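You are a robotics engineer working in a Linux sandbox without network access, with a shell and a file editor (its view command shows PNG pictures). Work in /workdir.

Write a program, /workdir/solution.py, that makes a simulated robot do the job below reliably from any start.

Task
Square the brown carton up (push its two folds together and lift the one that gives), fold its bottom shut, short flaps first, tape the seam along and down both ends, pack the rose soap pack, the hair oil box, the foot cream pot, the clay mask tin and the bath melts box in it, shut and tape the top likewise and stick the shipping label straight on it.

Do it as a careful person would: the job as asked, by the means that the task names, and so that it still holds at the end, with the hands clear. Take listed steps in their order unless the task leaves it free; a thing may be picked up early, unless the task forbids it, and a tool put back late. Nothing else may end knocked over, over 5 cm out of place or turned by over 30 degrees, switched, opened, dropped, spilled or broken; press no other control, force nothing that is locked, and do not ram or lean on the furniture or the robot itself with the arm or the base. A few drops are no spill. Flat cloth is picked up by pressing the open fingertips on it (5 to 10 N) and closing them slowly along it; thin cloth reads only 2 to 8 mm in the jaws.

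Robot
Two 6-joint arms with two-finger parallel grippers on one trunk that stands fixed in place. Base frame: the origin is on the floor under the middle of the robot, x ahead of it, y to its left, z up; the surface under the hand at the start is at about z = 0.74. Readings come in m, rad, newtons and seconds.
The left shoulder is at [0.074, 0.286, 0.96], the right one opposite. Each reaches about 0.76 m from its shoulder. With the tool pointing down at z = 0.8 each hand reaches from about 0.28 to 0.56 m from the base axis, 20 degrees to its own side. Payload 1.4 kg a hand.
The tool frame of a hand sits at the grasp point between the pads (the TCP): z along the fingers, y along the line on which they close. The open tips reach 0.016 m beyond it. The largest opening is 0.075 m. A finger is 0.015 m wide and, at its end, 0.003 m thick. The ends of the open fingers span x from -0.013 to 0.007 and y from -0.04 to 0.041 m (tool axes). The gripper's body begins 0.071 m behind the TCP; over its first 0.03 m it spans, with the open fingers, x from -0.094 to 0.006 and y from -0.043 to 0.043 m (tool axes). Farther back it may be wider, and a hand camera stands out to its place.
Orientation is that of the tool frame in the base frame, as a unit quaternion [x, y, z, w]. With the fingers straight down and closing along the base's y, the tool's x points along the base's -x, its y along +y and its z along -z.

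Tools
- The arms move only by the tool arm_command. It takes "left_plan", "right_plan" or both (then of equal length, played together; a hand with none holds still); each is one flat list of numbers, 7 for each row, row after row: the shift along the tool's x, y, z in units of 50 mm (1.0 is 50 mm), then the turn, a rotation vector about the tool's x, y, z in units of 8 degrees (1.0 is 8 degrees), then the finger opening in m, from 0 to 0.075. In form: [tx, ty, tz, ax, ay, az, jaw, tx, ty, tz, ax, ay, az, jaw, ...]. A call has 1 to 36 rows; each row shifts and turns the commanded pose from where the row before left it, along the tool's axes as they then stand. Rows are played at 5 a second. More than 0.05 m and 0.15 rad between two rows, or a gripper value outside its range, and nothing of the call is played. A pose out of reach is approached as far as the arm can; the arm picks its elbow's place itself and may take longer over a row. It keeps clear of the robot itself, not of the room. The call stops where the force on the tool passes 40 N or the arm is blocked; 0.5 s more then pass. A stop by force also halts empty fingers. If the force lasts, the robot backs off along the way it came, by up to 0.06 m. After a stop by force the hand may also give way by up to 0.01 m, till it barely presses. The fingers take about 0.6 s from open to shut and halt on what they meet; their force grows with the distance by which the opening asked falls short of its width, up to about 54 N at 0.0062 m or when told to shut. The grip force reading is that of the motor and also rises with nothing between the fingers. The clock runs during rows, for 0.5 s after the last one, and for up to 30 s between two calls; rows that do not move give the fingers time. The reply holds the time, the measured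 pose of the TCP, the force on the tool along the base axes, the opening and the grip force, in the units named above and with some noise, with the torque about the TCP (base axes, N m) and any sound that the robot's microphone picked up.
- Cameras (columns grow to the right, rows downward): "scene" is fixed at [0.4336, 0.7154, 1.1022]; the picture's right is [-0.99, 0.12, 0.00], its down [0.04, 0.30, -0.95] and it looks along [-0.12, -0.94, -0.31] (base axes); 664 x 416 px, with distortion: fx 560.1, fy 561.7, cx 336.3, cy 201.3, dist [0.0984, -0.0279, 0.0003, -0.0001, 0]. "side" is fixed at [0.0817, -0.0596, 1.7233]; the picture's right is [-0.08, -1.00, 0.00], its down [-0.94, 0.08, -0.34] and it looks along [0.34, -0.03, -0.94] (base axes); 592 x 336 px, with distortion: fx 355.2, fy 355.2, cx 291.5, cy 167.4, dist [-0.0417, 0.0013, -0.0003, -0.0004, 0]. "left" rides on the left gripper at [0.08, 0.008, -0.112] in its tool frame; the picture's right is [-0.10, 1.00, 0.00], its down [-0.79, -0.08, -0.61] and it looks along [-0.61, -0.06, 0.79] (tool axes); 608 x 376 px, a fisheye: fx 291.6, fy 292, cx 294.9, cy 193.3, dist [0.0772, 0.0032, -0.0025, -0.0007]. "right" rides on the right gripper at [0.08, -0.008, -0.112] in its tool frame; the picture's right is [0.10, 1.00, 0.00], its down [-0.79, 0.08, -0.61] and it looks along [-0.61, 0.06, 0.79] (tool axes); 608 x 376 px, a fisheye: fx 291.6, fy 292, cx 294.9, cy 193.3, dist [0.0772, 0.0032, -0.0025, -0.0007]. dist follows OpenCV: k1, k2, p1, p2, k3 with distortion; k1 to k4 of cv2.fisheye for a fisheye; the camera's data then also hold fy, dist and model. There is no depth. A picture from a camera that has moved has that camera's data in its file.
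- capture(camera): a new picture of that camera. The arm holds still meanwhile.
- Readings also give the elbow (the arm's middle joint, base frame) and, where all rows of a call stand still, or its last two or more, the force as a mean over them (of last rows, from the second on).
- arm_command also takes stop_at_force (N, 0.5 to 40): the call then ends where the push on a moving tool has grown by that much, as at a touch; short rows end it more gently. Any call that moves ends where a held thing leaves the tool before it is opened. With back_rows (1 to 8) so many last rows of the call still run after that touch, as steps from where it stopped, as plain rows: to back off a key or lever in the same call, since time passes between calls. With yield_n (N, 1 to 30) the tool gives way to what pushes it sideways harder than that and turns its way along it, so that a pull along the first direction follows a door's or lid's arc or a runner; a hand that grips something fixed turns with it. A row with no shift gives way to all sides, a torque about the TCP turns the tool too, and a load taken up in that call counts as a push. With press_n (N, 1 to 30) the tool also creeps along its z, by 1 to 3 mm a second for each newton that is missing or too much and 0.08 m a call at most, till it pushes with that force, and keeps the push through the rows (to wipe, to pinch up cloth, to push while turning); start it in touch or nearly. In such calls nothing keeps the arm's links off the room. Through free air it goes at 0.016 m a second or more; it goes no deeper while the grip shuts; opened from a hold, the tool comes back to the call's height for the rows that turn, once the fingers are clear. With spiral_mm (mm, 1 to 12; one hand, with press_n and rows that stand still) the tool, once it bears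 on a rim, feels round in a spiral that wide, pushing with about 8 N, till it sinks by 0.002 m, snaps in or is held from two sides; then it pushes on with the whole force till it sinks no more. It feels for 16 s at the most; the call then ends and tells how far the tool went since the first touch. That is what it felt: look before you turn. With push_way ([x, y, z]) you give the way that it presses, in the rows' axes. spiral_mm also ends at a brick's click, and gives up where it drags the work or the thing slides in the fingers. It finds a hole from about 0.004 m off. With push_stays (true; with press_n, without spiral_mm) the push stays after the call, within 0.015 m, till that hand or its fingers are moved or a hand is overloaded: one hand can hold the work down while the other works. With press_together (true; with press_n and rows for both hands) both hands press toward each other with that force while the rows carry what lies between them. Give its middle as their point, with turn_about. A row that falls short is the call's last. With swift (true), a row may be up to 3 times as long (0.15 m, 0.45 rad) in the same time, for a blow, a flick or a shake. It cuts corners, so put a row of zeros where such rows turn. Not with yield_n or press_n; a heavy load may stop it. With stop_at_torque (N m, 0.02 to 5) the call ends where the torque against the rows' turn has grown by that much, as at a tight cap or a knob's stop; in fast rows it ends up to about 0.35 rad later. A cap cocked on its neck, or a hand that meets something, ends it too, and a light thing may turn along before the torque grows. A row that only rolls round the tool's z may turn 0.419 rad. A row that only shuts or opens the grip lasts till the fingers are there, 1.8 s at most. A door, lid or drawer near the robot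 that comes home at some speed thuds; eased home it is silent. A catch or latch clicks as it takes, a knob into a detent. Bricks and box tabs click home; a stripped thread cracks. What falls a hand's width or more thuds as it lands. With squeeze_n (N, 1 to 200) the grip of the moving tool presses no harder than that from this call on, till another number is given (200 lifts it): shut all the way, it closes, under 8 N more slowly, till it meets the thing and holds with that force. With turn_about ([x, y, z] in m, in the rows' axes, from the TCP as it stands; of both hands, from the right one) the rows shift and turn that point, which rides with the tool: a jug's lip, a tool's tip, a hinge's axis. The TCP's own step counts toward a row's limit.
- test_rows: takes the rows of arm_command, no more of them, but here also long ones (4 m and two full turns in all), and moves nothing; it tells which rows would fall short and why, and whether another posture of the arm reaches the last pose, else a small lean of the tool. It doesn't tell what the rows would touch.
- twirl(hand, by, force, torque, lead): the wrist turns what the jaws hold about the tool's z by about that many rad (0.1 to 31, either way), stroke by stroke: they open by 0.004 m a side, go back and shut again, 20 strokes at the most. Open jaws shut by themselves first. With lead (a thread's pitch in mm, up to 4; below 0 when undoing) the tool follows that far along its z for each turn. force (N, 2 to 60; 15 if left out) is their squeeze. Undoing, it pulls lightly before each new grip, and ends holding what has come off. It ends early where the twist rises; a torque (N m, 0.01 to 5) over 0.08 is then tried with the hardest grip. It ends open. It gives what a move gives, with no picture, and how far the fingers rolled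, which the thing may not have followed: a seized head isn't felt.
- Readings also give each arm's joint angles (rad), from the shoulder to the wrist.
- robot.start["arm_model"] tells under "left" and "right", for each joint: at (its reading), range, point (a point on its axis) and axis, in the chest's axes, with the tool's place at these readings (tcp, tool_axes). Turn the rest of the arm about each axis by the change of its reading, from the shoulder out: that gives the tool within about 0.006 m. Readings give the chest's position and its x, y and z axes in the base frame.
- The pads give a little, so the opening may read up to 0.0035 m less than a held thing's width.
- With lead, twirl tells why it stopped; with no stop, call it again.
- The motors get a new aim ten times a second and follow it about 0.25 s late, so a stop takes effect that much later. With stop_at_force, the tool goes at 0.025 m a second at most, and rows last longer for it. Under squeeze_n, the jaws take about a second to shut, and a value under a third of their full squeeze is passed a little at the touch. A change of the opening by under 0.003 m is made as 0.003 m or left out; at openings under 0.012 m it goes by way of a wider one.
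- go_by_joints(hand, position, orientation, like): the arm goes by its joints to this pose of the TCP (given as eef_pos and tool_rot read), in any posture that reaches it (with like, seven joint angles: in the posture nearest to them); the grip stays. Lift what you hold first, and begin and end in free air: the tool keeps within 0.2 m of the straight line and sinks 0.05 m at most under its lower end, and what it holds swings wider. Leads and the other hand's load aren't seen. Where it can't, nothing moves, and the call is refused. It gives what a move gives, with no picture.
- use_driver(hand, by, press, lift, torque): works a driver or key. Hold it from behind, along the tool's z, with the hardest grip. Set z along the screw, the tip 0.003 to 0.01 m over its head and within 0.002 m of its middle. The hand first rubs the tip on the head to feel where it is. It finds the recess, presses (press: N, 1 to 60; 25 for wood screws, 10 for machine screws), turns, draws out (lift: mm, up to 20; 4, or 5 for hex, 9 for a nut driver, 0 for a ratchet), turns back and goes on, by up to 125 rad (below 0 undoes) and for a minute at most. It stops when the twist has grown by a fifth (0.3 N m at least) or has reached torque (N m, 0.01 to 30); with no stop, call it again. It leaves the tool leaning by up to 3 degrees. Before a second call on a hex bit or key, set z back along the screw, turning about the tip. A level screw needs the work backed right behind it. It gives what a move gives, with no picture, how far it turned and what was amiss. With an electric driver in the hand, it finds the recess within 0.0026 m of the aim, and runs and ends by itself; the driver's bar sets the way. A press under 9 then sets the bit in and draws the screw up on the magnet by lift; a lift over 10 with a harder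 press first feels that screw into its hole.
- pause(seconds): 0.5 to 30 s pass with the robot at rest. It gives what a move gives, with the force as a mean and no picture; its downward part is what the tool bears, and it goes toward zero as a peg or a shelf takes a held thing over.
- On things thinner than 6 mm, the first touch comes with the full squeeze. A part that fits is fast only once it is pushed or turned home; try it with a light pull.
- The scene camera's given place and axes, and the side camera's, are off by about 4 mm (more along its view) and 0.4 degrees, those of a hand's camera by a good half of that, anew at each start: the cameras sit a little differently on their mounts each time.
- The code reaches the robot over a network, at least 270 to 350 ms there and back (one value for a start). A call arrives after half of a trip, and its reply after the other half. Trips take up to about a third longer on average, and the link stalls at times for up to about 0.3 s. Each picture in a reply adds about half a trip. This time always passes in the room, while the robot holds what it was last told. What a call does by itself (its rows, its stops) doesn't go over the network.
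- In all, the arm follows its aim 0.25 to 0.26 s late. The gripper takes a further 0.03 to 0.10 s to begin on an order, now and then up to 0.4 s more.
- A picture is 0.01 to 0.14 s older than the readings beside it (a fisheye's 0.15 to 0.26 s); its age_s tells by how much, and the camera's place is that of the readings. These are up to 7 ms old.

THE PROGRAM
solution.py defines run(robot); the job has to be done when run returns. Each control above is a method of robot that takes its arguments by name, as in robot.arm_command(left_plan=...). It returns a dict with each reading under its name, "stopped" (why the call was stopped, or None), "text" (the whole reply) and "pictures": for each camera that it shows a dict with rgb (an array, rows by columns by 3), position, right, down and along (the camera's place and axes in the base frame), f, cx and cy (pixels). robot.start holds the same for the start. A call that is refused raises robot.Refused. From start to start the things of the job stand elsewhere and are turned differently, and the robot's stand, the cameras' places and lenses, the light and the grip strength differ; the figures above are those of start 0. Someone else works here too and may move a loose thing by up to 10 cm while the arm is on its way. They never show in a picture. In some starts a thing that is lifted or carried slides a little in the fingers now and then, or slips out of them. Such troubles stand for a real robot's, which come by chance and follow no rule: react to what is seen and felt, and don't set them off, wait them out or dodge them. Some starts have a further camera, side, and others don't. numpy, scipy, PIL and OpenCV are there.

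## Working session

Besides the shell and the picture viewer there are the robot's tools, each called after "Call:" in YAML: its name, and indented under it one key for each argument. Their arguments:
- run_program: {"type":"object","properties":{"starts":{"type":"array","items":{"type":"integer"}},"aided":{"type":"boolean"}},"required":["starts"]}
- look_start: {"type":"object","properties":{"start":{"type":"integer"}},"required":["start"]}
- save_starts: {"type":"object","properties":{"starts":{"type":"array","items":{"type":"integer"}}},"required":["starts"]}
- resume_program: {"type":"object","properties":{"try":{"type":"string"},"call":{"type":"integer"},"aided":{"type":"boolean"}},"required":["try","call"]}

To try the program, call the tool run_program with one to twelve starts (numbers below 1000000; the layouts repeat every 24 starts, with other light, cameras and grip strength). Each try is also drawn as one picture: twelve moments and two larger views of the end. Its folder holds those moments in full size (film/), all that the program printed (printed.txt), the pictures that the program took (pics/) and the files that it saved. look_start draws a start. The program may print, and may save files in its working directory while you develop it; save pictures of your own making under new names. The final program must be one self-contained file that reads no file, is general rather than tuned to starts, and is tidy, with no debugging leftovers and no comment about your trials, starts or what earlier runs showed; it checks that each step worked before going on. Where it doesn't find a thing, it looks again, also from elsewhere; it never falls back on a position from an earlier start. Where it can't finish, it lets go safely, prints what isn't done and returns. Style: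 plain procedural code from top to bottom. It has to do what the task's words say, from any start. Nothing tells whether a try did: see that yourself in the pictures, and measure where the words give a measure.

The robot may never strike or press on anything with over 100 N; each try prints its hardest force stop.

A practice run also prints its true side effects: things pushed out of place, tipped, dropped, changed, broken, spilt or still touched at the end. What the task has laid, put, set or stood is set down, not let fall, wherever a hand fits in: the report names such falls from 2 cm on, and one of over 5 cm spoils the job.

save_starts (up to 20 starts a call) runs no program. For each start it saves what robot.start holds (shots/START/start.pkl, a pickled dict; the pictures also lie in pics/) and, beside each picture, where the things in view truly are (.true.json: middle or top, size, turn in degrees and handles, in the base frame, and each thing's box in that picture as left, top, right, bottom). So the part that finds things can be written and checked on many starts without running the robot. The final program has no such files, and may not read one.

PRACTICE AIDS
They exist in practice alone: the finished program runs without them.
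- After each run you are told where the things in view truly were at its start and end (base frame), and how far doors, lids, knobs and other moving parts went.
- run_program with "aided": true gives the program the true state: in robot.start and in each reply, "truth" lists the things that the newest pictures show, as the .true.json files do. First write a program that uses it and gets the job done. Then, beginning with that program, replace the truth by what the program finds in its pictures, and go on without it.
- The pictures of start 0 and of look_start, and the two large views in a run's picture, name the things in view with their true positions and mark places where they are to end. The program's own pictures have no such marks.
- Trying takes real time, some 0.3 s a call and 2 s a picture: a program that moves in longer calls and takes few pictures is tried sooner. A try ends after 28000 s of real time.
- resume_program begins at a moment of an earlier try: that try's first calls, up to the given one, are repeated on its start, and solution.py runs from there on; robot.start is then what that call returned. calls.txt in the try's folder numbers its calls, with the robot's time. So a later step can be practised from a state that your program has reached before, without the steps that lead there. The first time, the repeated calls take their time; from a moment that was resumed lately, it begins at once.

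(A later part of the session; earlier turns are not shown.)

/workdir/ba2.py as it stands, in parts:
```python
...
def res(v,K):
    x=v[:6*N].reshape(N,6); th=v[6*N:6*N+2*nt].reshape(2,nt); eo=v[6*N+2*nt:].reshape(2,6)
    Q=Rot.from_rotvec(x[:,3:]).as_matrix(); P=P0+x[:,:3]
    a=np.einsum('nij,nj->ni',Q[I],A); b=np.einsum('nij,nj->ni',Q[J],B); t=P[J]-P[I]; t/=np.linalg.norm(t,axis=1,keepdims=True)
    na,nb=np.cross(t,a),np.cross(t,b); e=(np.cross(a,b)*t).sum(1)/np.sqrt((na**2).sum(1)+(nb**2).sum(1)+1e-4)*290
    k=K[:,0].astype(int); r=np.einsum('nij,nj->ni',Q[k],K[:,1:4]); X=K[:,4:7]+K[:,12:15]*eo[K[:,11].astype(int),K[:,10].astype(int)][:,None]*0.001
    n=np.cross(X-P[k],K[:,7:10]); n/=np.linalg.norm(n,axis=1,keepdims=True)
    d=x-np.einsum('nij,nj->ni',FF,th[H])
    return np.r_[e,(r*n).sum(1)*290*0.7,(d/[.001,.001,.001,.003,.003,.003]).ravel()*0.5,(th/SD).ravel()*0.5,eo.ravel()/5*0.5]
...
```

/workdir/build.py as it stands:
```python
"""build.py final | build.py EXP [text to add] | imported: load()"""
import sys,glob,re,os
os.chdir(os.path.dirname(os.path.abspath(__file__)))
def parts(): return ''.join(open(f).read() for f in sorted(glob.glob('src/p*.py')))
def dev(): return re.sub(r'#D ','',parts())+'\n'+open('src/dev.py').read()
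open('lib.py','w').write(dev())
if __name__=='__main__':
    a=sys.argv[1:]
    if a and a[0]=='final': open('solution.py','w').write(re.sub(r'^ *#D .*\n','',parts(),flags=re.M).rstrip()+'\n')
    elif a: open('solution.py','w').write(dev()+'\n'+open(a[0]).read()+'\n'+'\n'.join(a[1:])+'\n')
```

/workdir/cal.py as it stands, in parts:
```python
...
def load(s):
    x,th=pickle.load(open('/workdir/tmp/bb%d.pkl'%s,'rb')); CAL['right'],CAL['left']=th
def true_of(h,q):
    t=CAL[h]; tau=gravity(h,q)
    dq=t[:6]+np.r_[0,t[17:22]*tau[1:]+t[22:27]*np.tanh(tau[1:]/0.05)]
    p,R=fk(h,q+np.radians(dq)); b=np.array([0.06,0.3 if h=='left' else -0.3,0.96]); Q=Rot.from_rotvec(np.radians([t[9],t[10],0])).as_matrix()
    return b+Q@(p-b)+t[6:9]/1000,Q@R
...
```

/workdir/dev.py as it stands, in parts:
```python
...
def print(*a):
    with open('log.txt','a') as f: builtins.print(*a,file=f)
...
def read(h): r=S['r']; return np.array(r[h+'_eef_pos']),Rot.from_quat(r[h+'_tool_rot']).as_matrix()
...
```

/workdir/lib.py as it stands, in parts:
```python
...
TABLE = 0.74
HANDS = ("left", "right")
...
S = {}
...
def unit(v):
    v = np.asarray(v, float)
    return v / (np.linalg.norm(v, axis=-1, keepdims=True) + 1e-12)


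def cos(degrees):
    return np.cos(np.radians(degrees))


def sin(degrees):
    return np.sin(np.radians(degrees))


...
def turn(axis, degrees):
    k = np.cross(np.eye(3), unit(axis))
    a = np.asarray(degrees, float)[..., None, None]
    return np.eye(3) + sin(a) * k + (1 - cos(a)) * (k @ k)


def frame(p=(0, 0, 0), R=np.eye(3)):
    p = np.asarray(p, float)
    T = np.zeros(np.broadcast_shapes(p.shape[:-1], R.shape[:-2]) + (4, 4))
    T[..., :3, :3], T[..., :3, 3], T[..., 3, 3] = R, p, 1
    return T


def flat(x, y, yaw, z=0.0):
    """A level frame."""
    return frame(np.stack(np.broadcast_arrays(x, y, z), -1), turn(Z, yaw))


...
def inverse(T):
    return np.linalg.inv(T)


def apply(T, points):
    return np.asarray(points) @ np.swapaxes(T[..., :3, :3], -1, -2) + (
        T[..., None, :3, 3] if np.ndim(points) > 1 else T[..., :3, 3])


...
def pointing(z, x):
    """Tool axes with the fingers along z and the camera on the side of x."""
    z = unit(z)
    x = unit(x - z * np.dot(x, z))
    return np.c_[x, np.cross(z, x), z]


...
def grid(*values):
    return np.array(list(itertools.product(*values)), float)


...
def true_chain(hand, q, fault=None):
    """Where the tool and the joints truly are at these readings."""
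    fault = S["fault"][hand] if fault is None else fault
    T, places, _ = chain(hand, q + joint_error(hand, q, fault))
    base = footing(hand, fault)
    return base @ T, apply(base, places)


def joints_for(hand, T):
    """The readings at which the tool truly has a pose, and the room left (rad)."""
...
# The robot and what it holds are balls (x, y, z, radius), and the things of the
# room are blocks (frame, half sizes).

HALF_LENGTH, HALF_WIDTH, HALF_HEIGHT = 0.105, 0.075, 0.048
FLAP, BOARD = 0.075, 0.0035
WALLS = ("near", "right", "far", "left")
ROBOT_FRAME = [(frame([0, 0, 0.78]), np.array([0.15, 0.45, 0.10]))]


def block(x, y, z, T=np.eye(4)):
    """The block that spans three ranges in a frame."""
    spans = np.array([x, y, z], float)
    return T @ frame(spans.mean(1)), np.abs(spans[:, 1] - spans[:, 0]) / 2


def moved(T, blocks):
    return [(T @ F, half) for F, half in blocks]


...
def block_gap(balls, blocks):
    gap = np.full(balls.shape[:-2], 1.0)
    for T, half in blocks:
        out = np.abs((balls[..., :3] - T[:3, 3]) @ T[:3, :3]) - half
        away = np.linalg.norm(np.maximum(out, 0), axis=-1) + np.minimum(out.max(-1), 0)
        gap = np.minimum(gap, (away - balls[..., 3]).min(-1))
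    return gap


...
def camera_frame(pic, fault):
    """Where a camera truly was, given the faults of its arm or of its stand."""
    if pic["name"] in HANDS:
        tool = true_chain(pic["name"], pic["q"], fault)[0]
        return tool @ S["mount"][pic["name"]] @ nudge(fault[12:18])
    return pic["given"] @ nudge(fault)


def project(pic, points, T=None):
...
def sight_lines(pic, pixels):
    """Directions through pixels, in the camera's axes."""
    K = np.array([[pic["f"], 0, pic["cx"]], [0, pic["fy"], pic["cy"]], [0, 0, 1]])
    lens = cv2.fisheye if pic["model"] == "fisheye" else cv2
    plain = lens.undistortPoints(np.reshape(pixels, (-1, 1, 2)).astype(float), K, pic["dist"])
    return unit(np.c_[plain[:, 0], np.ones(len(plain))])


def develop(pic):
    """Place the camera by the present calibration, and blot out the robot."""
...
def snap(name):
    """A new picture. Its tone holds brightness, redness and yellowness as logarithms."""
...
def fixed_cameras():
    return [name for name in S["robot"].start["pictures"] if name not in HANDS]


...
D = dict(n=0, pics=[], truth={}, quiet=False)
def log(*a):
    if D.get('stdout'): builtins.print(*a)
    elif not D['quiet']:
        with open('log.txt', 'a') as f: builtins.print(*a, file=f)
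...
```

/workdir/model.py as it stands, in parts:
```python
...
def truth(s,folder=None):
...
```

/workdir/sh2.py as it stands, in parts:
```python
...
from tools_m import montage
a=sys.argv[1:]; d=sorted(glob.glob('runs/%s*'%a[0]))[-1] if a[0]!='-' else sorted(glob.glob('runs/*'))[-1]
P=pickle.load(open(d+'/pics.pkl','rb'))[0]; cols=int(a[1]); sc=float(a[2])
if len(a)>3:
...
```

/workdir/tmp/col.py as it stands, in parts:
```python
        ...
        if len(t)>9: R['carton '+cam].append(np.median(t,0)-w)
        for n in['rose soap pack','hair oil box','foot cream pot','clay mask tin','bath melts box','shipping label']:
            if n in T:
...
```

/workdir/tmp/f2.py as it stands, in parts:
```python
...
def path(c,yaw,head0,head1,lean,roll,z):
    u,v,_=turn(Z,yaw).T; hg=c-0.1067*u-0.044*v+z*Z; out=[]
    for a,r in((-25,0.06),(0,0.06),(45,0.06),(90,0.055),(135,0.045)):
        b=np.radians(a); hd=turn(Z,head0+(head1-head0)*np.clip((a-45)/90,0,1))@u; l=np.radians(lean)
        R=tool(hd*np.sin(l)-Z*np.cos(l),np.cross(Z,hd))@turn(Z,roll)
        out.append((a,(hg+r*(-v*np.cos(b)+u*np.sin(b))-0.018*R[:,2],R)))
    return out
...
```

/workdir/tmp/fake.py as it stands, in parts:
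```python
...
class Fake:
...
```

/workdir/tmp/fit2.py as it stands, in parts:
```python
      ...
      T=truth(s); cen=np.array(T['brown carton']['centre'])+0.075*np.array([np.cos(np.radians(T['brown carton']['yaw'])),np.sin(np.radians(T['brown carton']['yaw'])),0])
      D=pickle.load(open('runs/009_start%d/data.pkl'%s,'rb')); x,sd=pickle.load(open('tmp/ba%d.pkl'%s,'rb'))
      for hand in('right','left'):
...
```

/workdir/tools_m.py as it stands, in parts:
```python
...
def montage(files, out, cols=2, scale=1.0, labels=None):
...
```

View /workdir/tmp/a.png

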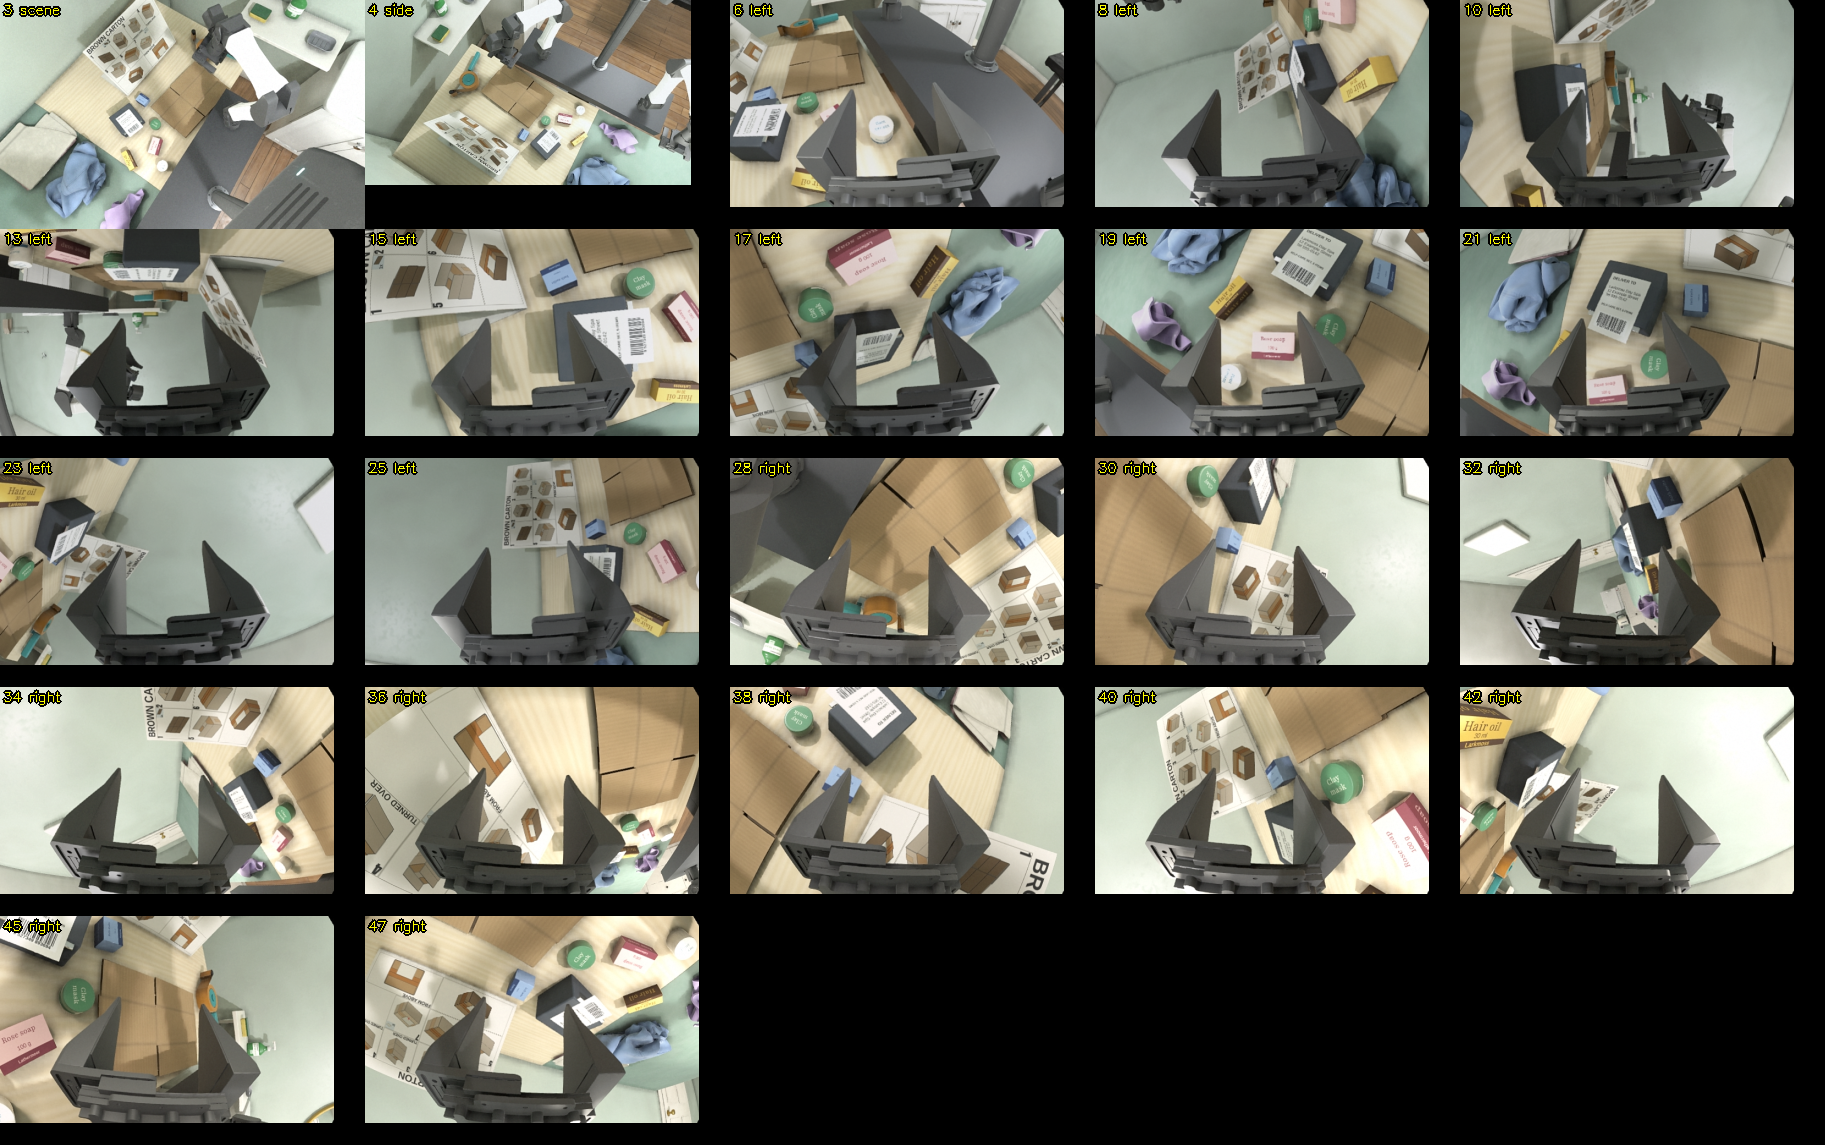

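```bash
cd /workdir && python3 - <<'E'
s=open('src/p2_world.py').read()
s=s.replace('''# room are blocks (frame, half sizes).''','''# room are blocks (frame, half sizes, whether round).''')
s=s.replace('np.array([0.15, 0.45, 0.10]))]','np.array([0.15, 0.45, 0.10]), False)]')
s=s.replace('''def block(x, y, z, T=np.eye(4)):''','''def block(x, y, z, T=np.eye(4), is_round=False):''').replace("np.abs(spans[:, 1] - spans[:, 0]) / 2\n","np.abs(spans[:, 1] - spans[:, 0]) / 2, is_round\n")
s=s.replace("[(T @ F, half) for F, half in blocks]","[(T @ F, half, is_round) for F, half, is_round in blocks]")
s=s.replace('''    for T, half in blocks:
        out = np.abs((balls[..., :3] - T[:3, 3]) @ T[:3, :3]) - half
''','''    for T, half, is_round in blocks:
        local = np.abs((balls[..., :3] - T[:3, 3]) @ T[:3, :3])
        if is_round:
            local[..., 0], local[..., 1] = np.hypot(local[..., 0], local[..., 1]), 0
        out = local - half
''')
open('src/p2_world.py','w').write(s)
import json,glob
for f in glob.glob('shots/*/pics/*.true.json'):
    for t in json.load(open(f))['things']:
        if 'feeder' in t['name']: print(f,t); break
    else: continue
    break
E
cat > src/p5_fit.py <<'E'
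# ------------------------------------------------- fitting shapes to pictures

def prism(corners):
    """Face normals, edges and the two faces at each edge of a unit prism."""
    n = len(corners)
    ring = np.c_[corners, np.zeros(n)]
    middles = (ring + np.roll(ring, -1, 0)) / 2
    normals = np.vstack([middles / (middles ** 2).sum(1)[:, None], Z, -Z])
    edges, faces = [], []
    for k in range(n):
        a, b = ring[k], ring[(k + 1) % n]
        edges += [(a + Z, b + Z), (a - Z, b - Z), (a - Z, a + Z)]
        faces += [(k, n), (k, n + 1), (k, (k - 1) % n)]
    return normals, np.array(edges), np.array(faces)


PRISMS = {False: prism(np.array([[1, 1], [-1, 1], [-1, -1], [1, -1]])),
          True: prism(1.005 * np.c_[cos(np.arange(20) * 18), sin(np.arange(20) * 18)])}


def crosses(eye, ends, shape):
    """Which of the lines from the eye to the ends pass through a block."""
    T, half, is_round = shape
    normals = PRISMS[is_round][0] / np.maximum(half - 0.0005, 0.0002) @ T[:3, :3].T
    rate = (ends - eye) @ normals.T + 1e-12
    t = (1 - normals @ (eye - T[:3, 3])) / rate
    enter, leave = np.where(rate < 0, t, 0).max(1), np.where(rate > 0, t, 1).min(1)
    return enter < leave


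def in_view(pic, points):
    """Pixels of points, and whether they are in the picture and not behind the robot."""
    pixels = project(pic, points)
    column, row = np.moveaxis(np.round(pixels).astype(int), -1, 0)
    rows, columns = pic["free"].shape
    inside = (column > 2) & (column < columns - 3) & (row > 2) & (row < rows - 3)
    inside &= unit(points - pic["eye"]) @ pic["T"][:3, 2] > (0.4 if pic["name"] in HANDS else 0.7)
    column, row = column * inside, row * inside
    return (row, column), inside & (pic["free"][row, column] > 0)


def edge_marks(pic, blocks, cover):
    """Marks along the edges that should show: their block, place on it and direction."""
    marks = []
    for k, (T, half, is_round) in enumerate(blocks):
        normals, edges, faces = PRISMS[is_round]
        eye = apply(inverse(T), pic["eye"])
        facing = (normals @ (eye / half) > 1)[faces].sum(1)
        sharp = (half.min() > 0.005) & ~(is_round & (faces[:, 1] < len(normals) - 2))
        spacing = max(0.007, 9 * np.linalg.norm(eye) / pic["f"])
        for a, b in edges[(facing == 1) | (facing == 2) & sharp] * half:
            length = np.linalg.norm(b - a)
            n = int(length / spacing + 0.5) or int(is_round and length > 0.003)
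            marks += [[k, *(a + (b - a) * (i + 0.5) / n), *(b - a) / length] for i in range(n)]
    marks = np.array(marks).reshape(-1, 7)
    points = mark_points(blocks, marks)
    rays = unit(points - pic["eye"])
    keep = in_view(pic, points)[1]
    for k, shape in enumerate(blocks):
        keep &= (marks[:, 0] == k) | ~crosses(pic["eye"], points + 0.02 * rays, shape)
    for shape in cover:
        keep &= ~crosses(pic["eye"], points - 0.002 * rays, shape)
    return marks[keep]


def mark_points(blocks, marks, along=0.0):
    T = np.array([shape[0] for shape in blocks])[marks[:, 0].astype(int)]
    return np.einsum("nij,nj->ni", T[:, :3, :3], marks[:, 1:4] + along * marks[:, 4:]) + T[:, :3, 3]


def find_edges(pic, blocks, marks, reach):
    """For each mark the best edge within reach pixels: its pixel, normal and weight."""
    at = project(pic, mark_points(blocks, marks))
    along = unit(project(pic, mark_points(blocks, marks, 0.001)) - at)
    normal = along[:, ::-1] * [1, -1]
    offsets = np.arange(-reach - 1.5, reach + 1.6, 0.5)
    spots = (at[:, None, None] + offsets[:, None, None] * normal[:, None, None]
             + np.arange(-2, 3)[:, None] * along[:, None, None])
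    maps = np.float32(spots.reshape(len(at), -1, 2))
    tone = cv2.remap(pic["tone"], maps, None, cv2.INTER_LINEAR).reshape(len(at), -1, 5, 3).mean(2)
    free = cv2.remap(pic["free"], maps, None, cv2.INTER_NEAREST).reshape(len(at), -1, 5).min(2)
    change = np.linalg.norm((tone[:, 4:] - tone[:, :-4]) * [0.5, 2.2, 1.3], axis=2)
    change *= free[:, 4:] * free[:, :-4]
    before, here, after = change[:, :-2], change[:, 1:-1], change[:, 2:]
    offsets = offsets[3:-3]
    score = (np.minimum(here, 0.3) ** 0.7 * (here >= before) * (here > after)
             * np.exp(-0.85 * (offsets / reach) ** 2))
    best = np.arange(len(at)), score.argmax(1)
    fine = 0.25 * (after - before)[best] / np.maximum((2 * here - after - before)[best], 1e-6)
    weight = np.clip((here[best] - 0.03) / 0.08, 0, 1) * (score[best] > 0)
    return at + normal * (offsets[best[1]] + np.clip(fine, -1, 1))[:, None], normal, weight


def robust_step(misses, v, prior, spread, weights, scale):
    """One Gauss-Newton step that pays little heed to misses well over scale."""
    now = misses(v)
    slopes = np.array([(misses(v + d) - now) * 1000 for d in np.diag(spread) / 1000]).T
    step = np.zeros(len(v))
    for _ in range(6):
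        w = weights / (1 + ((now + slopes @ step) / scale) ** 2) / (2.5 * scale) ** 2
        normal = slopes.T @ (slopes * w[:, None]) + np.eye(len(v))
        step = -np.linalg.solve(normal, slopes.T @ (now * w) + (v - prior) / spread)
    return v + step * spread, now + slopes @ step, spread * np.diag(np.linalg.inv(normal)) ** 0.5


def sightings(pics, blocks, cover, reach):
    found = []
    for k, pic in enumerate(pics):
        marks = edge_marks(pic, blocks, cover)
        if len(marks):
            found.append((k, marks, *find_edges(pic, blocks, marks, reach)))
    return found


def edge_misses(pics, frames, blocks, found):
    return np.concatenate([
        ((project(pics[k], mark_points(blocks, marks), frames[k]) - pixels) * normals).sum(1)
        for k, marks, pixels, normals, _ in found])


def fit(pics, shape, guess, spread, cover=(), reaches=(8, 5, 3, 2.5)):
    """Fit shape(*values) to the edges. Gives the values, the share of edges met and the doubt."""
    v, spread = np.array(guess, float), np.array(spread, float)
    frames = [pic["T"] for pic in pics]
    for reach in reaches:
        found = sightings(pics, shape(*v), cover, reach)
        if not found:
            return v, 0.0, spread
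        weights = np.concatenate([each[-1] for each in found])
        v, left, doubt = robust_step(lambda w: edge_misses(pics, frames, shape(*w), found),
                                     v, np.array(guess), spread, weights, 0.3 * reach)
    return v, (weights * (np.abs(left) < 1.4)).sum() / (len(weights) + 10), doubt


def white_of(pics):
    """The tone of the bare table in the pictures of one camera."""
    spots = grid(np.arange(0.36, 0.6, 0.01), np.arange(-0.55, 0.15, 0.01), [TABLE])
    tones = np.vstack([pic["tone"][row[seen], column[seen]]
                       for pic in pics for (row, column), seen in [in_view(pic, spots)]])
    tones = tones[(tones[:, 0] > np.median(tones[:, 0]) - 0.1)
                  & (tones[:, 2] > np.percentile(tones[:, 2], 15))]
    return np.median(tones[tones[:, 1] < np.percentile(tones[:, 1], 60)], 0)


def likeness(pic, colours):
    """How much each pixel is like one of some colours (mean tone, spread)."""
    tone = pic["tone"] - np.float32(S["white"][pic["name"]])
    return np.max([np.exp(-0.5 * (((tone - np.float32(mean)) / np.float32(spread)) ** 2).sum(2))
                   for mean, spread in colours], 0)


def filling(blocks, n=4):
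    """Points that fill some blocks."""
    points = []
    for T, half, is_round in blocks:
        cube = grid(*[np.linspace(-0.85, 0.85, n) if size > 0.006 else [0] for size in half])
        if is_round:
            cube = cube[np.hypot(cube[:, 0], cube[:, 1]) < 0.95]
        points.append(apply(T, cube * half))
    return np.vstack(points)


def colour_scores(pics, maps, points, cover=()):
    """For each set of points (sets, points, 3), how well it lies on its colour."""
    total, count = 0.0, 0.15 * points.shape[1]
    for pic, like in zip(pics, maps):
        pixels, seen = in_view(pic, points)
        for shape in cover:
            seen &= ~crosses(pic["eye"], points.reshape(-1, 3), shape).reshape(seen.shape)
        total, count = total + (like[pixels] * seen).sum(1), count + seen.sum(1)
    return total / count


def search(pics, parts, places, steps, cover=()):
    """The level place (x, y, yaw) at which coloured parts (points, colours) show best."""
    maps = [[likeness(pic, colours) for pic in pics] for _, colours in parts]
    places, steps = np.array(places, float), np.array(steps, float)
    for keep in (6, 3, 1, 1):
        frames = flat(*places.T)
        scores = np.mean([colour_scores(pics, like, apply(frames, points), cover)
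                          for (points, _), like in zip(parts, maps)], 0)
        best = places[np.argsort(-scores)[:keep]]
        steps = steps / 2
        places = (best[:, None] + grid(*[(-d, 0, d) if d else (0,) for d in steps])).reshape(-1, 3)
    return best[0], scores.max()


E
cat >> src/p6_survey.py <<'E'
CARD = [((-0.35, 0.145, 0.18), (0.7, 0.06, 0.12))]
FAULT_SPREAD = np.r_[[0.8] * 3, [3] * 3, [0.012] * 3, 0.7, 0.7, 0.01, [0.002] * 3, [0.25] * 3,
                     0.1, 0.2, 0.5, 1, 1, [0.3] * 5]
STAND_SPREAD = np.r_[[0.005] * 3, [0.4] * 3]


def lying_frame(x, y, yaw, shear):
    """The middle of a carton whose near wall lies on the table at (x, y)."""
    middle = (HALF_WIDTH + BOARD / 2) * np.array([cos(shear), 0, sin(shear)]) + BOARD / 2 * Z
    return flat(x, y, yaw, TABLE) @ frame(middle, turn(X, 90))


def flat_carton(x, y, yaw):
    """Two layers of board, each of a short and a long panel with their flaps."""
    blocks = []
    for start, end, low, slope in ((-0.105, 0.105, 0, 0), (0.105, 0.255, 0, 2),
                                   (-0.105, 0.045, 0.004, 2), (0.045, 0.255, 0.009, 0)):
        panel = flat(x, y, yaw, TABLE) @ frame([start, 0, low], turn(Y, -slope))
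        reach = HALF_HEIGHT + FLAP - 0.002 * slope
        blocks.append(block((0, end - start), (-reach, reach), (0, BOARD), panel))
    return blocks


def matched_features(pics):
    """Pairs of sight lines (picture, picture, line, line) to the same spot of the room."""
    sift = cv2.SIFT_create(contrastThreshold=0.02)
    features = {}
    for k, pic in enumerate(pics):
        if pic["name"] in HANDS:
            grey = cv2.resize(cv2.cvtColor(pic["rgb"], cv2.COLOR_RGB2GRAY), None,
                              fx=1.5, fy=1.5, interpolation=cv2.INTER_CUBIC)
            free = cv2.resize(cv2.erode(pic["free"], np.ones((7, 7))), grey.shape[::-1])
            spots, looks = sift.detectAndCompute(grey, free)
            if len(spots) > 5:
                pixels = (np.array([spot.pt for spot in spots]) + 0.25) / 1.5 - 0.5
                features[k] = sight_lines(pic, pixels), np.sqrt(looks / looks.sum(1)[:, None])
    pairs = []
    for i, j in itertools.combinations(features, 2):
        unlike = 1 - features[i][1] @ features[j][1].T
        best, ranked = unlike.argmin(1), np.sort(unlike, 1)
        good = (ranked[:, 0] < 0.55 * ranked[:, 1]) & (unlike.argmin(0)[best] == range(len(best)))
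        a, b = features[i][0][good], features[j][0][best[good]]
        A, B = pics[i]["T"], pics[j]["T"]
        skew = np.cross(a @ A[:3, :3].T, b @ B[:3, :3].T) @ unit(B[:3, 3] - A[:3, 3])
        pairs += [(i, j, *a[k], *b[k]) for k in np.flatnonzero(np.abs(skew) < 0.15)[:40]]
    return np.array(pairs)


def pair_misses(frames, pairs):
    """By how many pixels the two sight lines of each pair pass each other."""
    A, B = frames[pairs[:, 0].astype(int)], frames[pairs[:, 1].astype(int)]
    a = np.einsum("nij,nj->ni", A[:, :3, :3], pairs[:, 2:5])
    b = np.einsum("nij,nj->ni", B[:, :3, :3], pairs[:, 5:8])
    base = unit(B[:, :3, 3] - A[:, :3, 3])
    norm = np.sqrt(2.001 - (a * base).sum(1) ** 2 - (b * base).sum(1) ** 2)
    return 290 * (np.cross(a, b) * base).sum(1) / norm


def calibrate(pics, pairs, things, reaches):
    """Fit the faults of arms and cameras, and the places of things {name: shape}."""
    cameras = [*HANDS, *fixed_cameras()]
    spreads = [FAULT_SPREAD if name in HANDS else STAND_SPREAD for name in cameras]
    spreads += [[0.02, 0.02, 5]] * len(things)
    cuts = np.cumsum([len(each) for each in spreads])[:-1]
    spread = np.concatenate(spreads)
    v = np.concatenate([S["fault"].get(name, np.zeros(6)) for name in cameras]
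                       + [S["places"][name] for name in things])
    prior = v * (np.arange(len(v)) >= len(v) - 3 * len(things))
    groups = {name: [k for k, pic in enumerate(pics) if pic["name"] == name] for name in cameras}

    def unpack(w):
        values = dict(zip([*cameras, *things], np.split(w, cuts)))
        frames = np.zeros((len(pics), 4, 4))
        for name, group in groups.items():
            every = {key: np.array([pics[k].get(key) for k in group]) for key in ("q", "given")}
            frames[group] = camera_frame(dict(every, name=name), values[name])
        return values, frames, [b for name in things for b in things[name](*values[name])]

    def misses(w):
        _, frames, blocks = unpack(w)
        edges = edge_misses(pics, frames, blocks, found) if found else []
        return np.r_[pair_misses(frames, pairs), edges]

    for reach in reaches:
        found = sightings(pics, unpack(v)[2], (), reach) if things else []
        weights = np.concatenate([np.ones(len(pairs))] + [0.5 * each[-1] for each in found])
        v, left, _ = robust_step(misses, v, prior, spread, weights, 0.3 * reach)
        values, frames, _ = unpack(v)
        for pic, T in zip(pics, frames):
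            pic["T"], pic["eye"] = T, T[:3, 3]
        #D log("calibrate", reach, len(pairs), len(left) - len(pairs), np.median(np.abs(left[:len(pairs)])).round(2), np.median(np.abs(left[len(pairs):])).round(2) if found else "")
    S["fault"].update({name: values[name] for name in cameras})
    S["places"].update({name: values[name] for name in things})
    for pic in pics:
        develop(pic)
    return np.mean(np.abs(left) < 1.5)


E
cat > off.py <<'E'
import sys,glob; sys.path[:0]=['/workdir','/workdir/tmp']
import lib; from lib import *; from fake import Fake; import model; from tools_m import montage
D['stdout']=1
def loadrun(k):
    d=sorted(glob.glob('runs/%s*'%k))[-1]; P,s=pickle.load(open(d+'/pics.pkl','rb')); n=int(d.split('start')[1]); S.clear(); S.update(s); S['robot']=Fake(n%24); return [develop(p) for p in P],n
def overlay(pic,blocks,cover=(),s=1,im=None):
    if im is None: im=cv2.resize(pic['rgb'][:,:,::-1],None,fx=s,fy=s,interpolation=cv2.INTER_CUBIC); e=cv2.resize(cv2.morphologyEx(pic['free'],cv2.MORPH_GRADIENT,np.ones((2,2))),im.shape[1::-1]); im[e>0]=(255,255,0)
    m=edge_marks(pic,blocks,cover)
    for p in (project(pic,mark_points(blocks,m))+0.5)*s-0.5: cv2.circle(im,tuple(np.round(p*8).astype(int).tolist()),10,(0,0,255),-1,cv2.LINE_AA,3)
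    return im
E
cat > tmp/c1.py <<'E'
import sys; sys.path.insert(0,'/workdir')
from off import *
import cal
for k in sys.argv[1:]:
    pics,n=loadrun(k); t=time.time(); pairs=matched_features(pics); print(np.bincount(pairs[:,:2].astype(int).ravel()),time.time()-t)
    D['stdout']=0; D['quiet']=1
    print(calibrate(pics,pairs,{},(50,25,12,6,4)),time.time()-t)
    S['white']={name:white_of([p for p in pics if p['name']==name]) for name in [*HANDS,*fixed_cameras()]}; print(S['white'])
    pl,sc=search(pics,[(filling(flat_carton(0,0,0)[2:]),CARD)],grid(np.arange(0.24,0.62,0.03),np.arange(-0.4,0.1,0.03),np.arange(-120,-50,12)),(0.03,0.03,12)); print(pl,sc,time.time()-t)
    S['places']['carton']=pl; D['stdout']=1
    print(calibrate(pics,pairs,{'carton':flat_carton},(16,10,6,4,3,2.5)),time.time()-t)
    T=model.truth(n)['brown carton']; print(S['places'],T['centre'],T['yaw'])
    if n in(0,3,6):
        cal.load(n); G=flat(*T['centre'][:2],T['yaw'])@inverse(flat(*S['places']['carton']))
        for h,y,x in(('left',0,[0,-0.7,-1]),('right',-0.28,[0.3,0,-1])):
            P=[frame(p,pointing(x,-X)) for p in grid([0.33,0.45],[y-0.08,y+0.08],[0.76,0.92])]; q=joints_for(h,np.array(P))[0]
            e=np.array([(G@true_chain(h,a)[0])[:3,3]-cal.true_of(h,a)[0] for a in q])*1000; print(h,e.mean(0),e.std(0))
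    montage([overlay(p,flat_carton(*S['places']['carton'])) for p in pics],'tmp/a.png',5,0.62)
E
python3 build.py; python3 tmp/c1.py 045_start0 045_start3 045_start6 045_start17
```

```text
shots/39/pics/000_side.true.json {'name': 'label feeder', 'centre': [0.466, 0.115, 0.777], 'size': [0.12, 0.118, 0.075], 'yaw': -90.0, 'tilt': 0, 'foot_top_z': [0.74, 0.815], 'box': [230, 85, 251, 132]}
[  0   0  80 262  66 103 351 153 177 123 258 388 287 363 269 453 147 338 376 333 121 376] 3.851417303085327
0.6819267515923567 4.82906699180603
{'left': array([4.735, 0.065, 0.242], dtype=float32), 'right': array([5.132, 0.113, 0.262], dtype=float32), 'scene': array([5.175, 0.134, 0.257], dtype=float32), 'side': array([5.199, 0.115, 0.254], dtype=float32)}
[  0.345  -0.182 -66.   ] 0.7484519190904572 5.145720481872559
calibrate 16 2512 1447 1.04 1.46
calibrate 10 2512 1446 0.91 1.09
calibrate 6 2512 1428 0.8 0.85
calibrate 4 2512 1427 0.74 0.75
calibrate 3 2512 1426 0.7 0.65
calibrate 2.5 2512 1423 0.67 0.62
0.715120711562897 8.023167848587036
{'carton': array([  0.352,  -0.183, -64.933])} [0.355, -0.184, 0.742] -65.0
left [ 1.545 -1.716 -6.404] [0.937 0.747 1.598]
right [ 4.971 -6.023 -0.858] [0.855 0.681 0.85 ]
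[  0   0  49 324  99 292 308 255 138 152 445 384 236 457 193 423  79 409 342 441  89 485] 4.847826719284058
0.7789285714285714 6.08037257194519
{'left': array([4.774, 0.113, 0.279], dtype=float32), 'right': array([4.871, 0.078, 0.239], dtype=float32), 'scene': array([5.043, 0.072, 0.219], dtype=float32), 'side': array([5.052, 0.104, 0.346], dtype=float32)}
[  0.379  -0.1   -90.   ] 0.6602716318474967 6.5183961391448975
calibrate 16 2800 1450 0.51 1.18
calibrate 10 2800 1463 0.47 0.89
calibrate 6 2800 1460 0.44 0.76
calibrate 4 2800 1460 0.42 0.69
calibrate 3 2800 1460 0.41 0.62
calibrate 2.5 2800 1462 0.41 0.6
0.7930549038010324 10.42065691947937
{'carton': array([  0.376,  -0.105, -89.442])} [0.375, -0.105, 0.742] -90.0
left [ 2.459 -4.103 -2.052] [1.502 0.798 0.908]
right [ 0.251 -5.631  0.874] [0.765 0.969 0.999]
[  0   0  97 413 105 265 456 258 169 164 456 426 421 473 108 459 120 344 435 443 139 435] 4.636216402053833
0.7985774329130294 5.925963640213013
{'left': array([5.089, 0.096, 0.245], dtype=float32), 'right': array([5.01 , 0.015, 0.241], dtype=float32), 'scene': array([5.11 , 0.089, 0.26 ], dtype=float32), 'side': array([5.055, 0.065, 0.244], dtype=float32)}
[  0.518  -0.152 -88.5  ] 0.6402477026839042 6.244204998016357
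calibrate 16 3093 1585 0.54 1.13
calibrate 10 3093 1528 0.47 0.83
calibrate 6 3093 1518 0.42 0.66
calibrate 4 3093 1517 0.4 0.62
calibrate 3 3093 1516 0.39 0.59
calibrate 2.5 3093 1523 0.38 0.54
0.7991767764298093 9.044530630111694
{'carton': array([  0.526,  -0.152, -89.715])} [0.525, -0.155, 0.742] -90.0
left [-0.814 -0.621 -3.601] [0.662 0.432 0.448]
right [-1.974 -2.075  0.189] [0.125 0.679 0.636]
[  0   0 322 319  91 119 582 444 350 370 350 565 476 365 127 480 325 347 443 214 435 458] 6.533857107162476
0.7240323029796714 8.134894847869873
{'left': array([5.079, 0.044, 0.146], dtype=float32), 'right': array([5.31 , 0.067, 0.18 ], dtype=float32), 'scene': array([5.357, 0.046, 0.17 ], dtype=float32), 'side': array([5.381, 0.021, 0.147], dtype=float32)}
[  0.3    -0.265 -97.5  ] 0.8019078548067216 8.550926923751831
calibrate 16 3591 1033 0.83 1.16
calibrate 10 3591 1022 0.76 0.9
calibrate 6 3591 1025 0.66 0.75
calibrate 4 3591 1029 0.61 0.66
calibrate 3 3591 1029 0.59 0.61
calibrate 2.5 3591 1027 0.57 0.59
0.740147249891728 12.236162185668945
{'carton': array([  0.307,  -0.265, -98.003])} [0.311, -0.263, 0.742] -98.0
```

View /workdir/tmp/a.png

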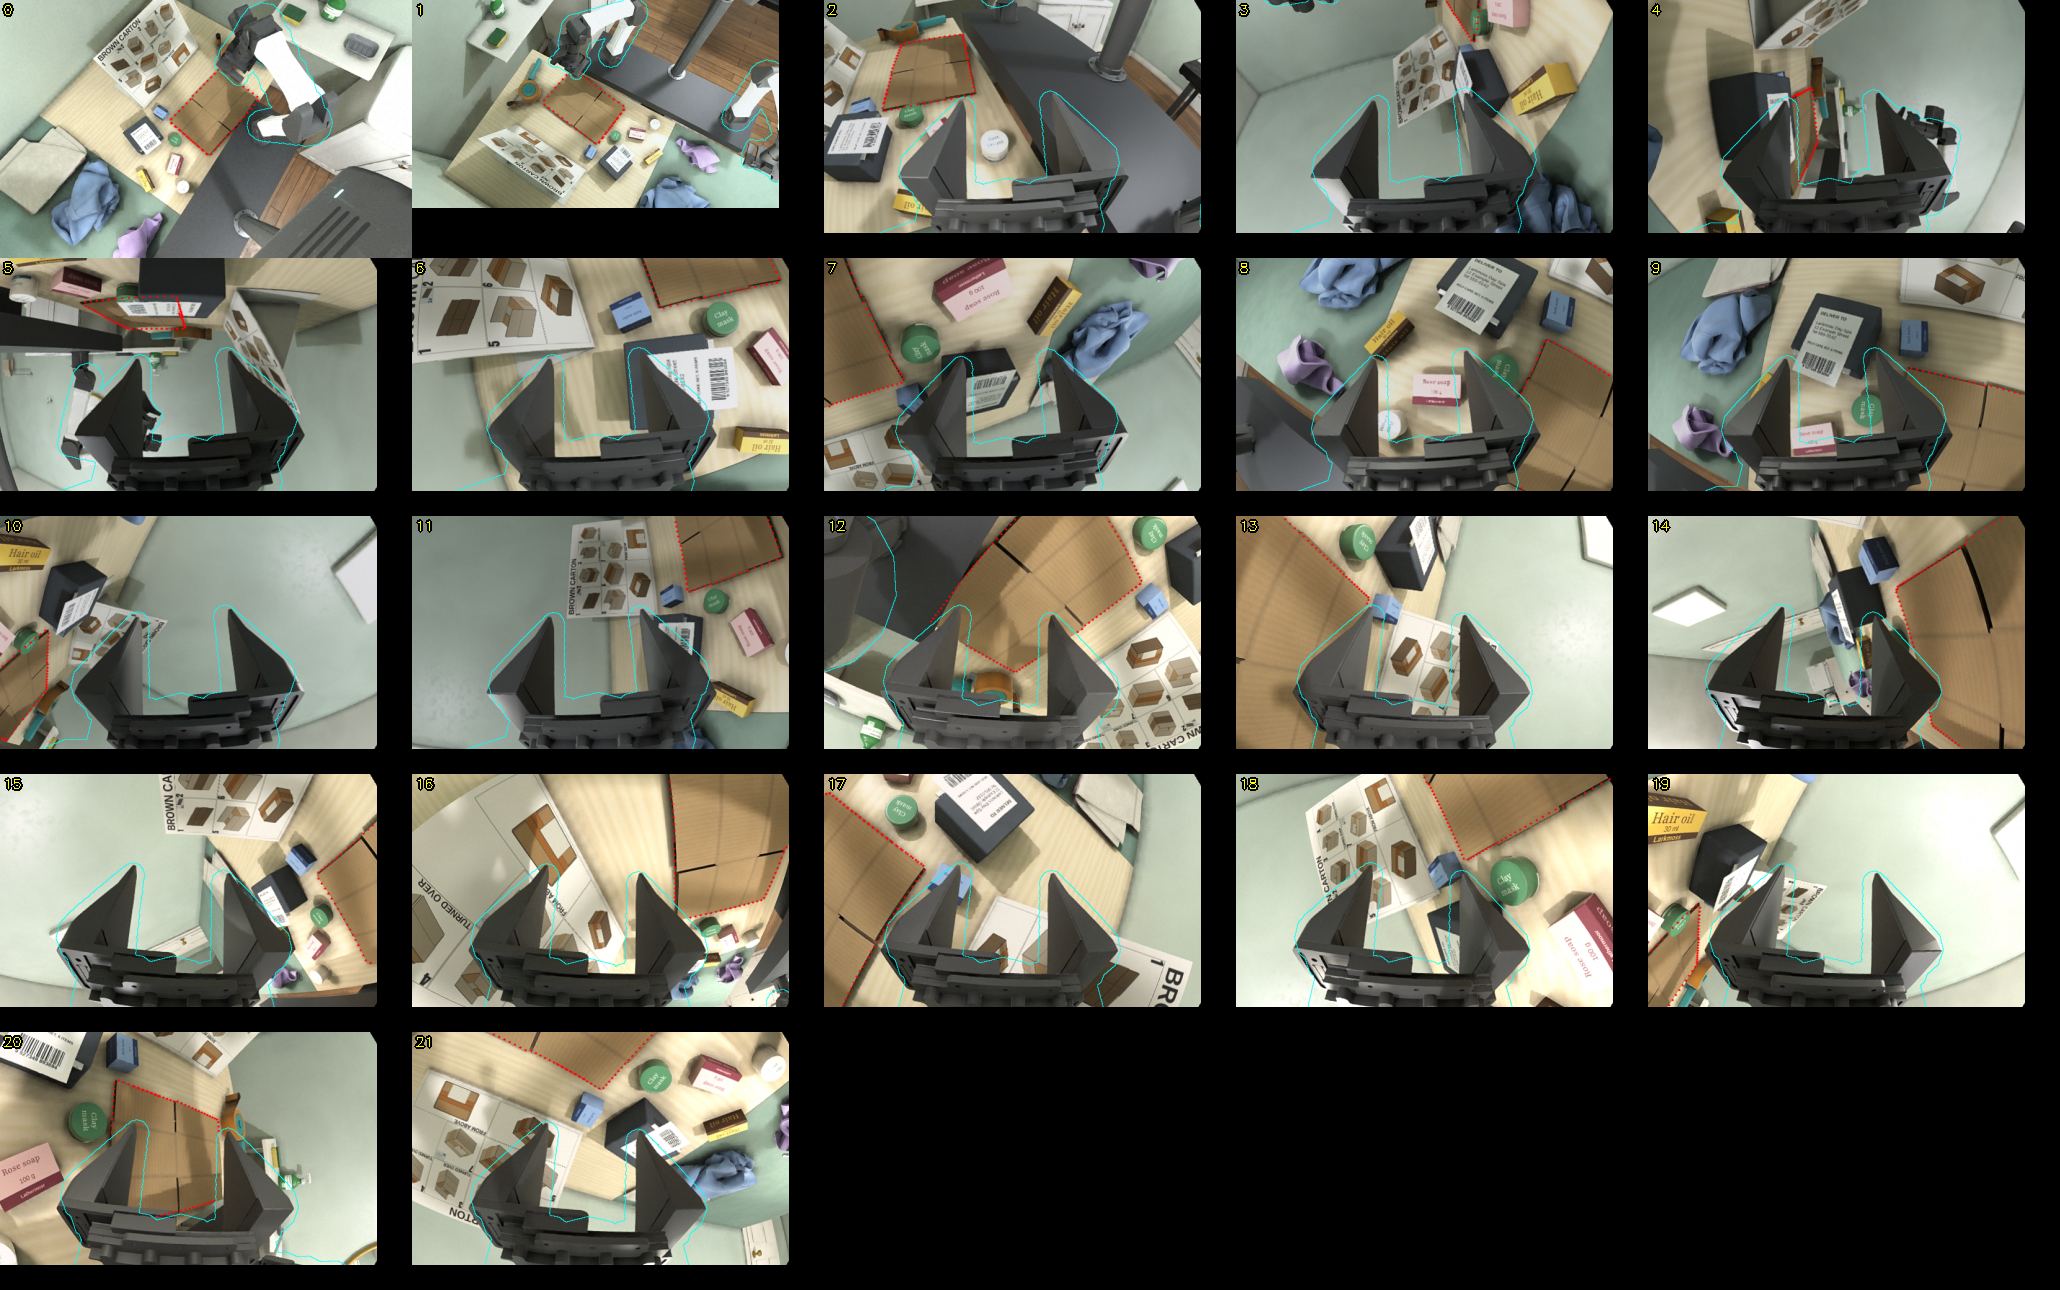

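```bash
cd /workdir && python3 - <<'E'
s=open('src/p6_survey.py').read()
s=s.replace('''def matched_features(pics):''','''def good_blocks(name, x, y, yaw, z=TABLE):
    (length, across, height), is_round, _ = GOODS[name]
    return [block((-length / 2, length / 2), (-across / 2, across / 2), (0, height),
                  flat(x, y, yaw, z), is_round)]


def feeder_blocks(x, y, yaw):
    """The label at (x, y), with its length along the heading, and the feeder under it."""
    T = flat(x, y, yaw, TABLE)
    return [block((-0.057, 0.057), (-0.038, 0.038), (0.0748, 0.0754), T),
            block((-0.033, 0.085), (-0.06, 0.06), (0, 0.074), T)]


def matched_features(pics):''')
s=s.replace('''FAULT_SPREAD =''','''# Size, whether round, and colours (tone over that of the table, spread).
GOODS = {
    "rose soap pack": ((0.078, 0.05, 0.028), False, [((0.1, 0.07, -0.17), (0.6, 0.06, 0.07)),
                                                     ((-0.7, 0.45, -0.25), (0.6, 0.2, 0.12))]),
    "hair oil box": ((0.092, 0.034, 0.034), False, [((-0.2, 0.1, 0.5), (0.7, 0.08, 0.14))]),
    "foot cream pot": ((0.05, 0.05, 0.038), True, [((0.2, -0.07, -0.18), (0.5, 0.045, 0.07))]),
    "clay mask tin": ((0.054, 0.054, 0.028), True, [((-0.5, -0.39, 0.08), (0.6, 0.12, 0.13))]),
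    "bath melts box": ((0.056, 0.046, 0.036), False, [((-0.3, -0.23, -0.39), (0.7, 0.08, 0.11))])}
FAULT_SPREAD =''')
open('src/p6_survey.py','w').write(s)
E
python3 build.py; cat > tmp/c2.py <<'E'
import sys; sys.path.insert(0,'/workdir')
from off import *
import functools
D['stdout']=0; D['quiet']=1
for n in map(int,sys.argv[1:]):
    pics,_=loadrun('045_start%d'%n); last={h:None for h in HANDS}
    if n in(0,3,6):
        for h,r,c in pickle.load(open('runs/009_start%d/data.pkl'%n,'rb')):
            S['reading']=r; S['robot'].start=dict(S['robot'].start,pictures=dict(S['robot'].start['pictures'],**{h:c})); pics.append(snap(h))
    pairs=matched_features(pics); pairs=pairs[np.random.default_rng(0).random(len(pairs))<9000/len(pairs)]
    calibrate(pics,pairs,{},(50,25,12,6,4)); T=model.truth(n)
    things={'carton':flat_carton}; S['places']['carton']=np.r_[T['brown carton']['centre'][:2],T['brown carton']['yaw']]
    for g in GOODS:
        if g in T: things[g]=functools.partial(good_blocks,g); S['places'][g]=np.r_[T[g]['centre'][:2],T[g]['yaw']]
    things['label']=lambda *a:feeder_blocks(*a)[:1]; g=T['shipping label']; S['places']['label']=np.r_[g['centre'][:2],g['yaw']+90]
    P0=np.array([S['places'][k] for k in things]); calibrate(pics,pairs,things,(16,10,6,4,3))
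    N=len(pics); F0=np.array([p['T'] for p in pics]); v=np.r_[np.zeros(6*N),np.ravel([S['places'][k] for k in things])]; prior=np.r_[np.zeros(6*N),P0.ravel()]; spread=np.r_[np.tile([0.006]*3+[1.2]*3,N),np.tile([0.0003,0.0003,0.3],len(things))]
    def un(w):
        d=w[:6*N].reshape(N,6); return F0@frame(d[:,:3],Rotation.from_rotvec(d[:,3:],degrees=True).as_matrix()),[b for k,x in zip(things,w[6*N:].reshape(-1,3)) for b in things[k](*x)]
    for reach in(6,4,3,2,2):
        Fr,B=un(v)
        for p,t in zip(pics,Fr): p['T']=t; p['eye']=t[:3,3]
        found=sightings(pics,B,feeder_blocks(*S['places']['label'])[1:],reach); W=np.concatenate([np.ones(len(pairs))*2]+[0.5*f[-1] for f in found]); own=np.concatenate([[f[0]]*len(f[1]) for f in found])
        def mis(w): Fr,B=un(w); return np.r_[pair_misses(Fr,pairs),edge_misses(pics,Fr,B,found)]
        r=mis(v); J=np.zeros((len(r),len(v))); m=len(pairs); pp=pairs.copy(); pp[:,1]+=N
        for k in range(6):
            d=np.zeros(len(v)); d[k:6*N:6]=spread[k]/1000; F2=un(v+d)[0]
            J[np.arange(m),pairs[:,0].astype(int)*6+k]=(pair_misses(np.r_[F2,Fr],pp)-r[:m])*1000; J[np.arange(m),pairs[:,1].astype(int)*6+k]=(pair_misses(np.r_[Fr,F2],pp)-r[:m])*1000
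            J[m+np.arange(len(own)),own*6+k]=(edge_misses(pics,F2,B,found)-r[m:])*1000
        for k in range(6*N,len(v)): d=np.zeros(len(v)); d[k]=spread[k]/1000; J[:,k]=(mis(v+d)-r)*1000
        st=np.zeros(len(v)); sc=0.25*reach
        for _ in range(5):
            w=W/(1+((r+J@st)/sc)**2)/(2*sc)**2; A=J.T@(J*w[:,None])+np.eye(len(v)); st=-np.linalg.solve(A,J.T@(r*w)+(v-prior)/spread)
        v=v+st*spread; e=np.abs(r+J@st)
    C=np.linalg.inv(A)*np.outer(spread,spread); print(n,N,np.median(e[:m]),np.median(e[m:]),np.median(np.sqrt(np.diag(C))[:6*N].reshape(N,6),0)*([1000]*3+[1]*3)); print((v[6*N:].reshape(-1,3)-P0).T*[[1000],[1000],[1]])
    Fr=un(v)[0]; pickle.dump(([(p['name'],p.get('q'),Fr[k],C[6*k:6*k+6,6*k:6*k+6]) for k,p in enumerate(pics)],S['mount']),open('tmp/free%d.pkl'%n,'wb'))
    montage([overlay(p,B+feeder_blocks(*S['places']['label'])[1:],s=1.5) for p in [pics[i] for i in(2,6,7,8,18,21)]],'tmp/a.png',2,1)
E
python3 tmp/c2.py 0 3 6 & python3 tmp/c2.py 20 23 17; wait
```

```text
20 22 0.30644691364436794 0.4887162731315218 [0.875 0.913 0.623 0.112 0.101 0.105]
[[-0.019  0.122  0.152  0.101 -0.118 -0.025 -0.043]
 [ 0.027 -0.089  0.176 -0.016 -0.043  0.048  0.02 ]
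 [-0.056 -0.03   0.003  0.003  0.001 -0.046  0.003]]
23 22 0.3130588499079469 0.5268918892595474 [0.754 0.766 0.573 0.094 0.091 0.083]
[[-0.343  0.134  0.288 -0.216 -0.067  0.073  0.052]
 [-0.037 -0.375  0.195  0.201 -0.04   0.126  0.127]
 [-0.161 -0.092  0.091 -0.    -0.003 -0.041  0.058]]
17 22 0.27037039756752734 0.4972401872309831 [0.667 0.756 0.556 0.115 0.096 0.088]
[[ 0.549  0.062 -0.146 -0.129 -0.216 -0.125 -0.087]
 [ 0.104  0.051  0.087  0.156 -0.021 -0.004 -0.374]
 [-0.342  0.089 -0.178  0.003 -0.006  0.04  -0.167]]
0 58 0.2902394929401405 0.5259553074320631 [0.636 0.607 0.389 0.086 0.078 0.066]
[[ 0.096 -0.093  0.181 -0.418 -0.081  0.113 -0.106]
 [ 0.732  0.014  0.099 -0.413  0.033  0.25  -0.298]
 [-0.019  0.017  0.011  0.009 -0.006 -0.436  0.082]]
3 58 0.2755292168375229 0.5288552827359142 [0.765 0.71  0.483 0.101 0.092 0.075]
[[ 0.499 -0.234  0.345  0.089 -0.141 -0.098 -0.317]
 [ 0.593  0.103 -0.05  -0.079 -0.276  0.026 -0.374]
 [ 0.21   0.1    0.234  0.003 -0.004  0.254  0.054]]
6 58 0.2764262995104463 0.48060036246505294 [0.754 0.73  0.506 0.092 0.084 0.073]
[[-0.188 -0.046 -0.175  0.43  -0.126  0.429 -0.178]
 [ 0.269  0.071  0.221 -0.149 -0.275  0.259 -0.108]
 [-0.008  0.158 -0.09   0.005 -0.001 -0.211  0.02 ]]
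```

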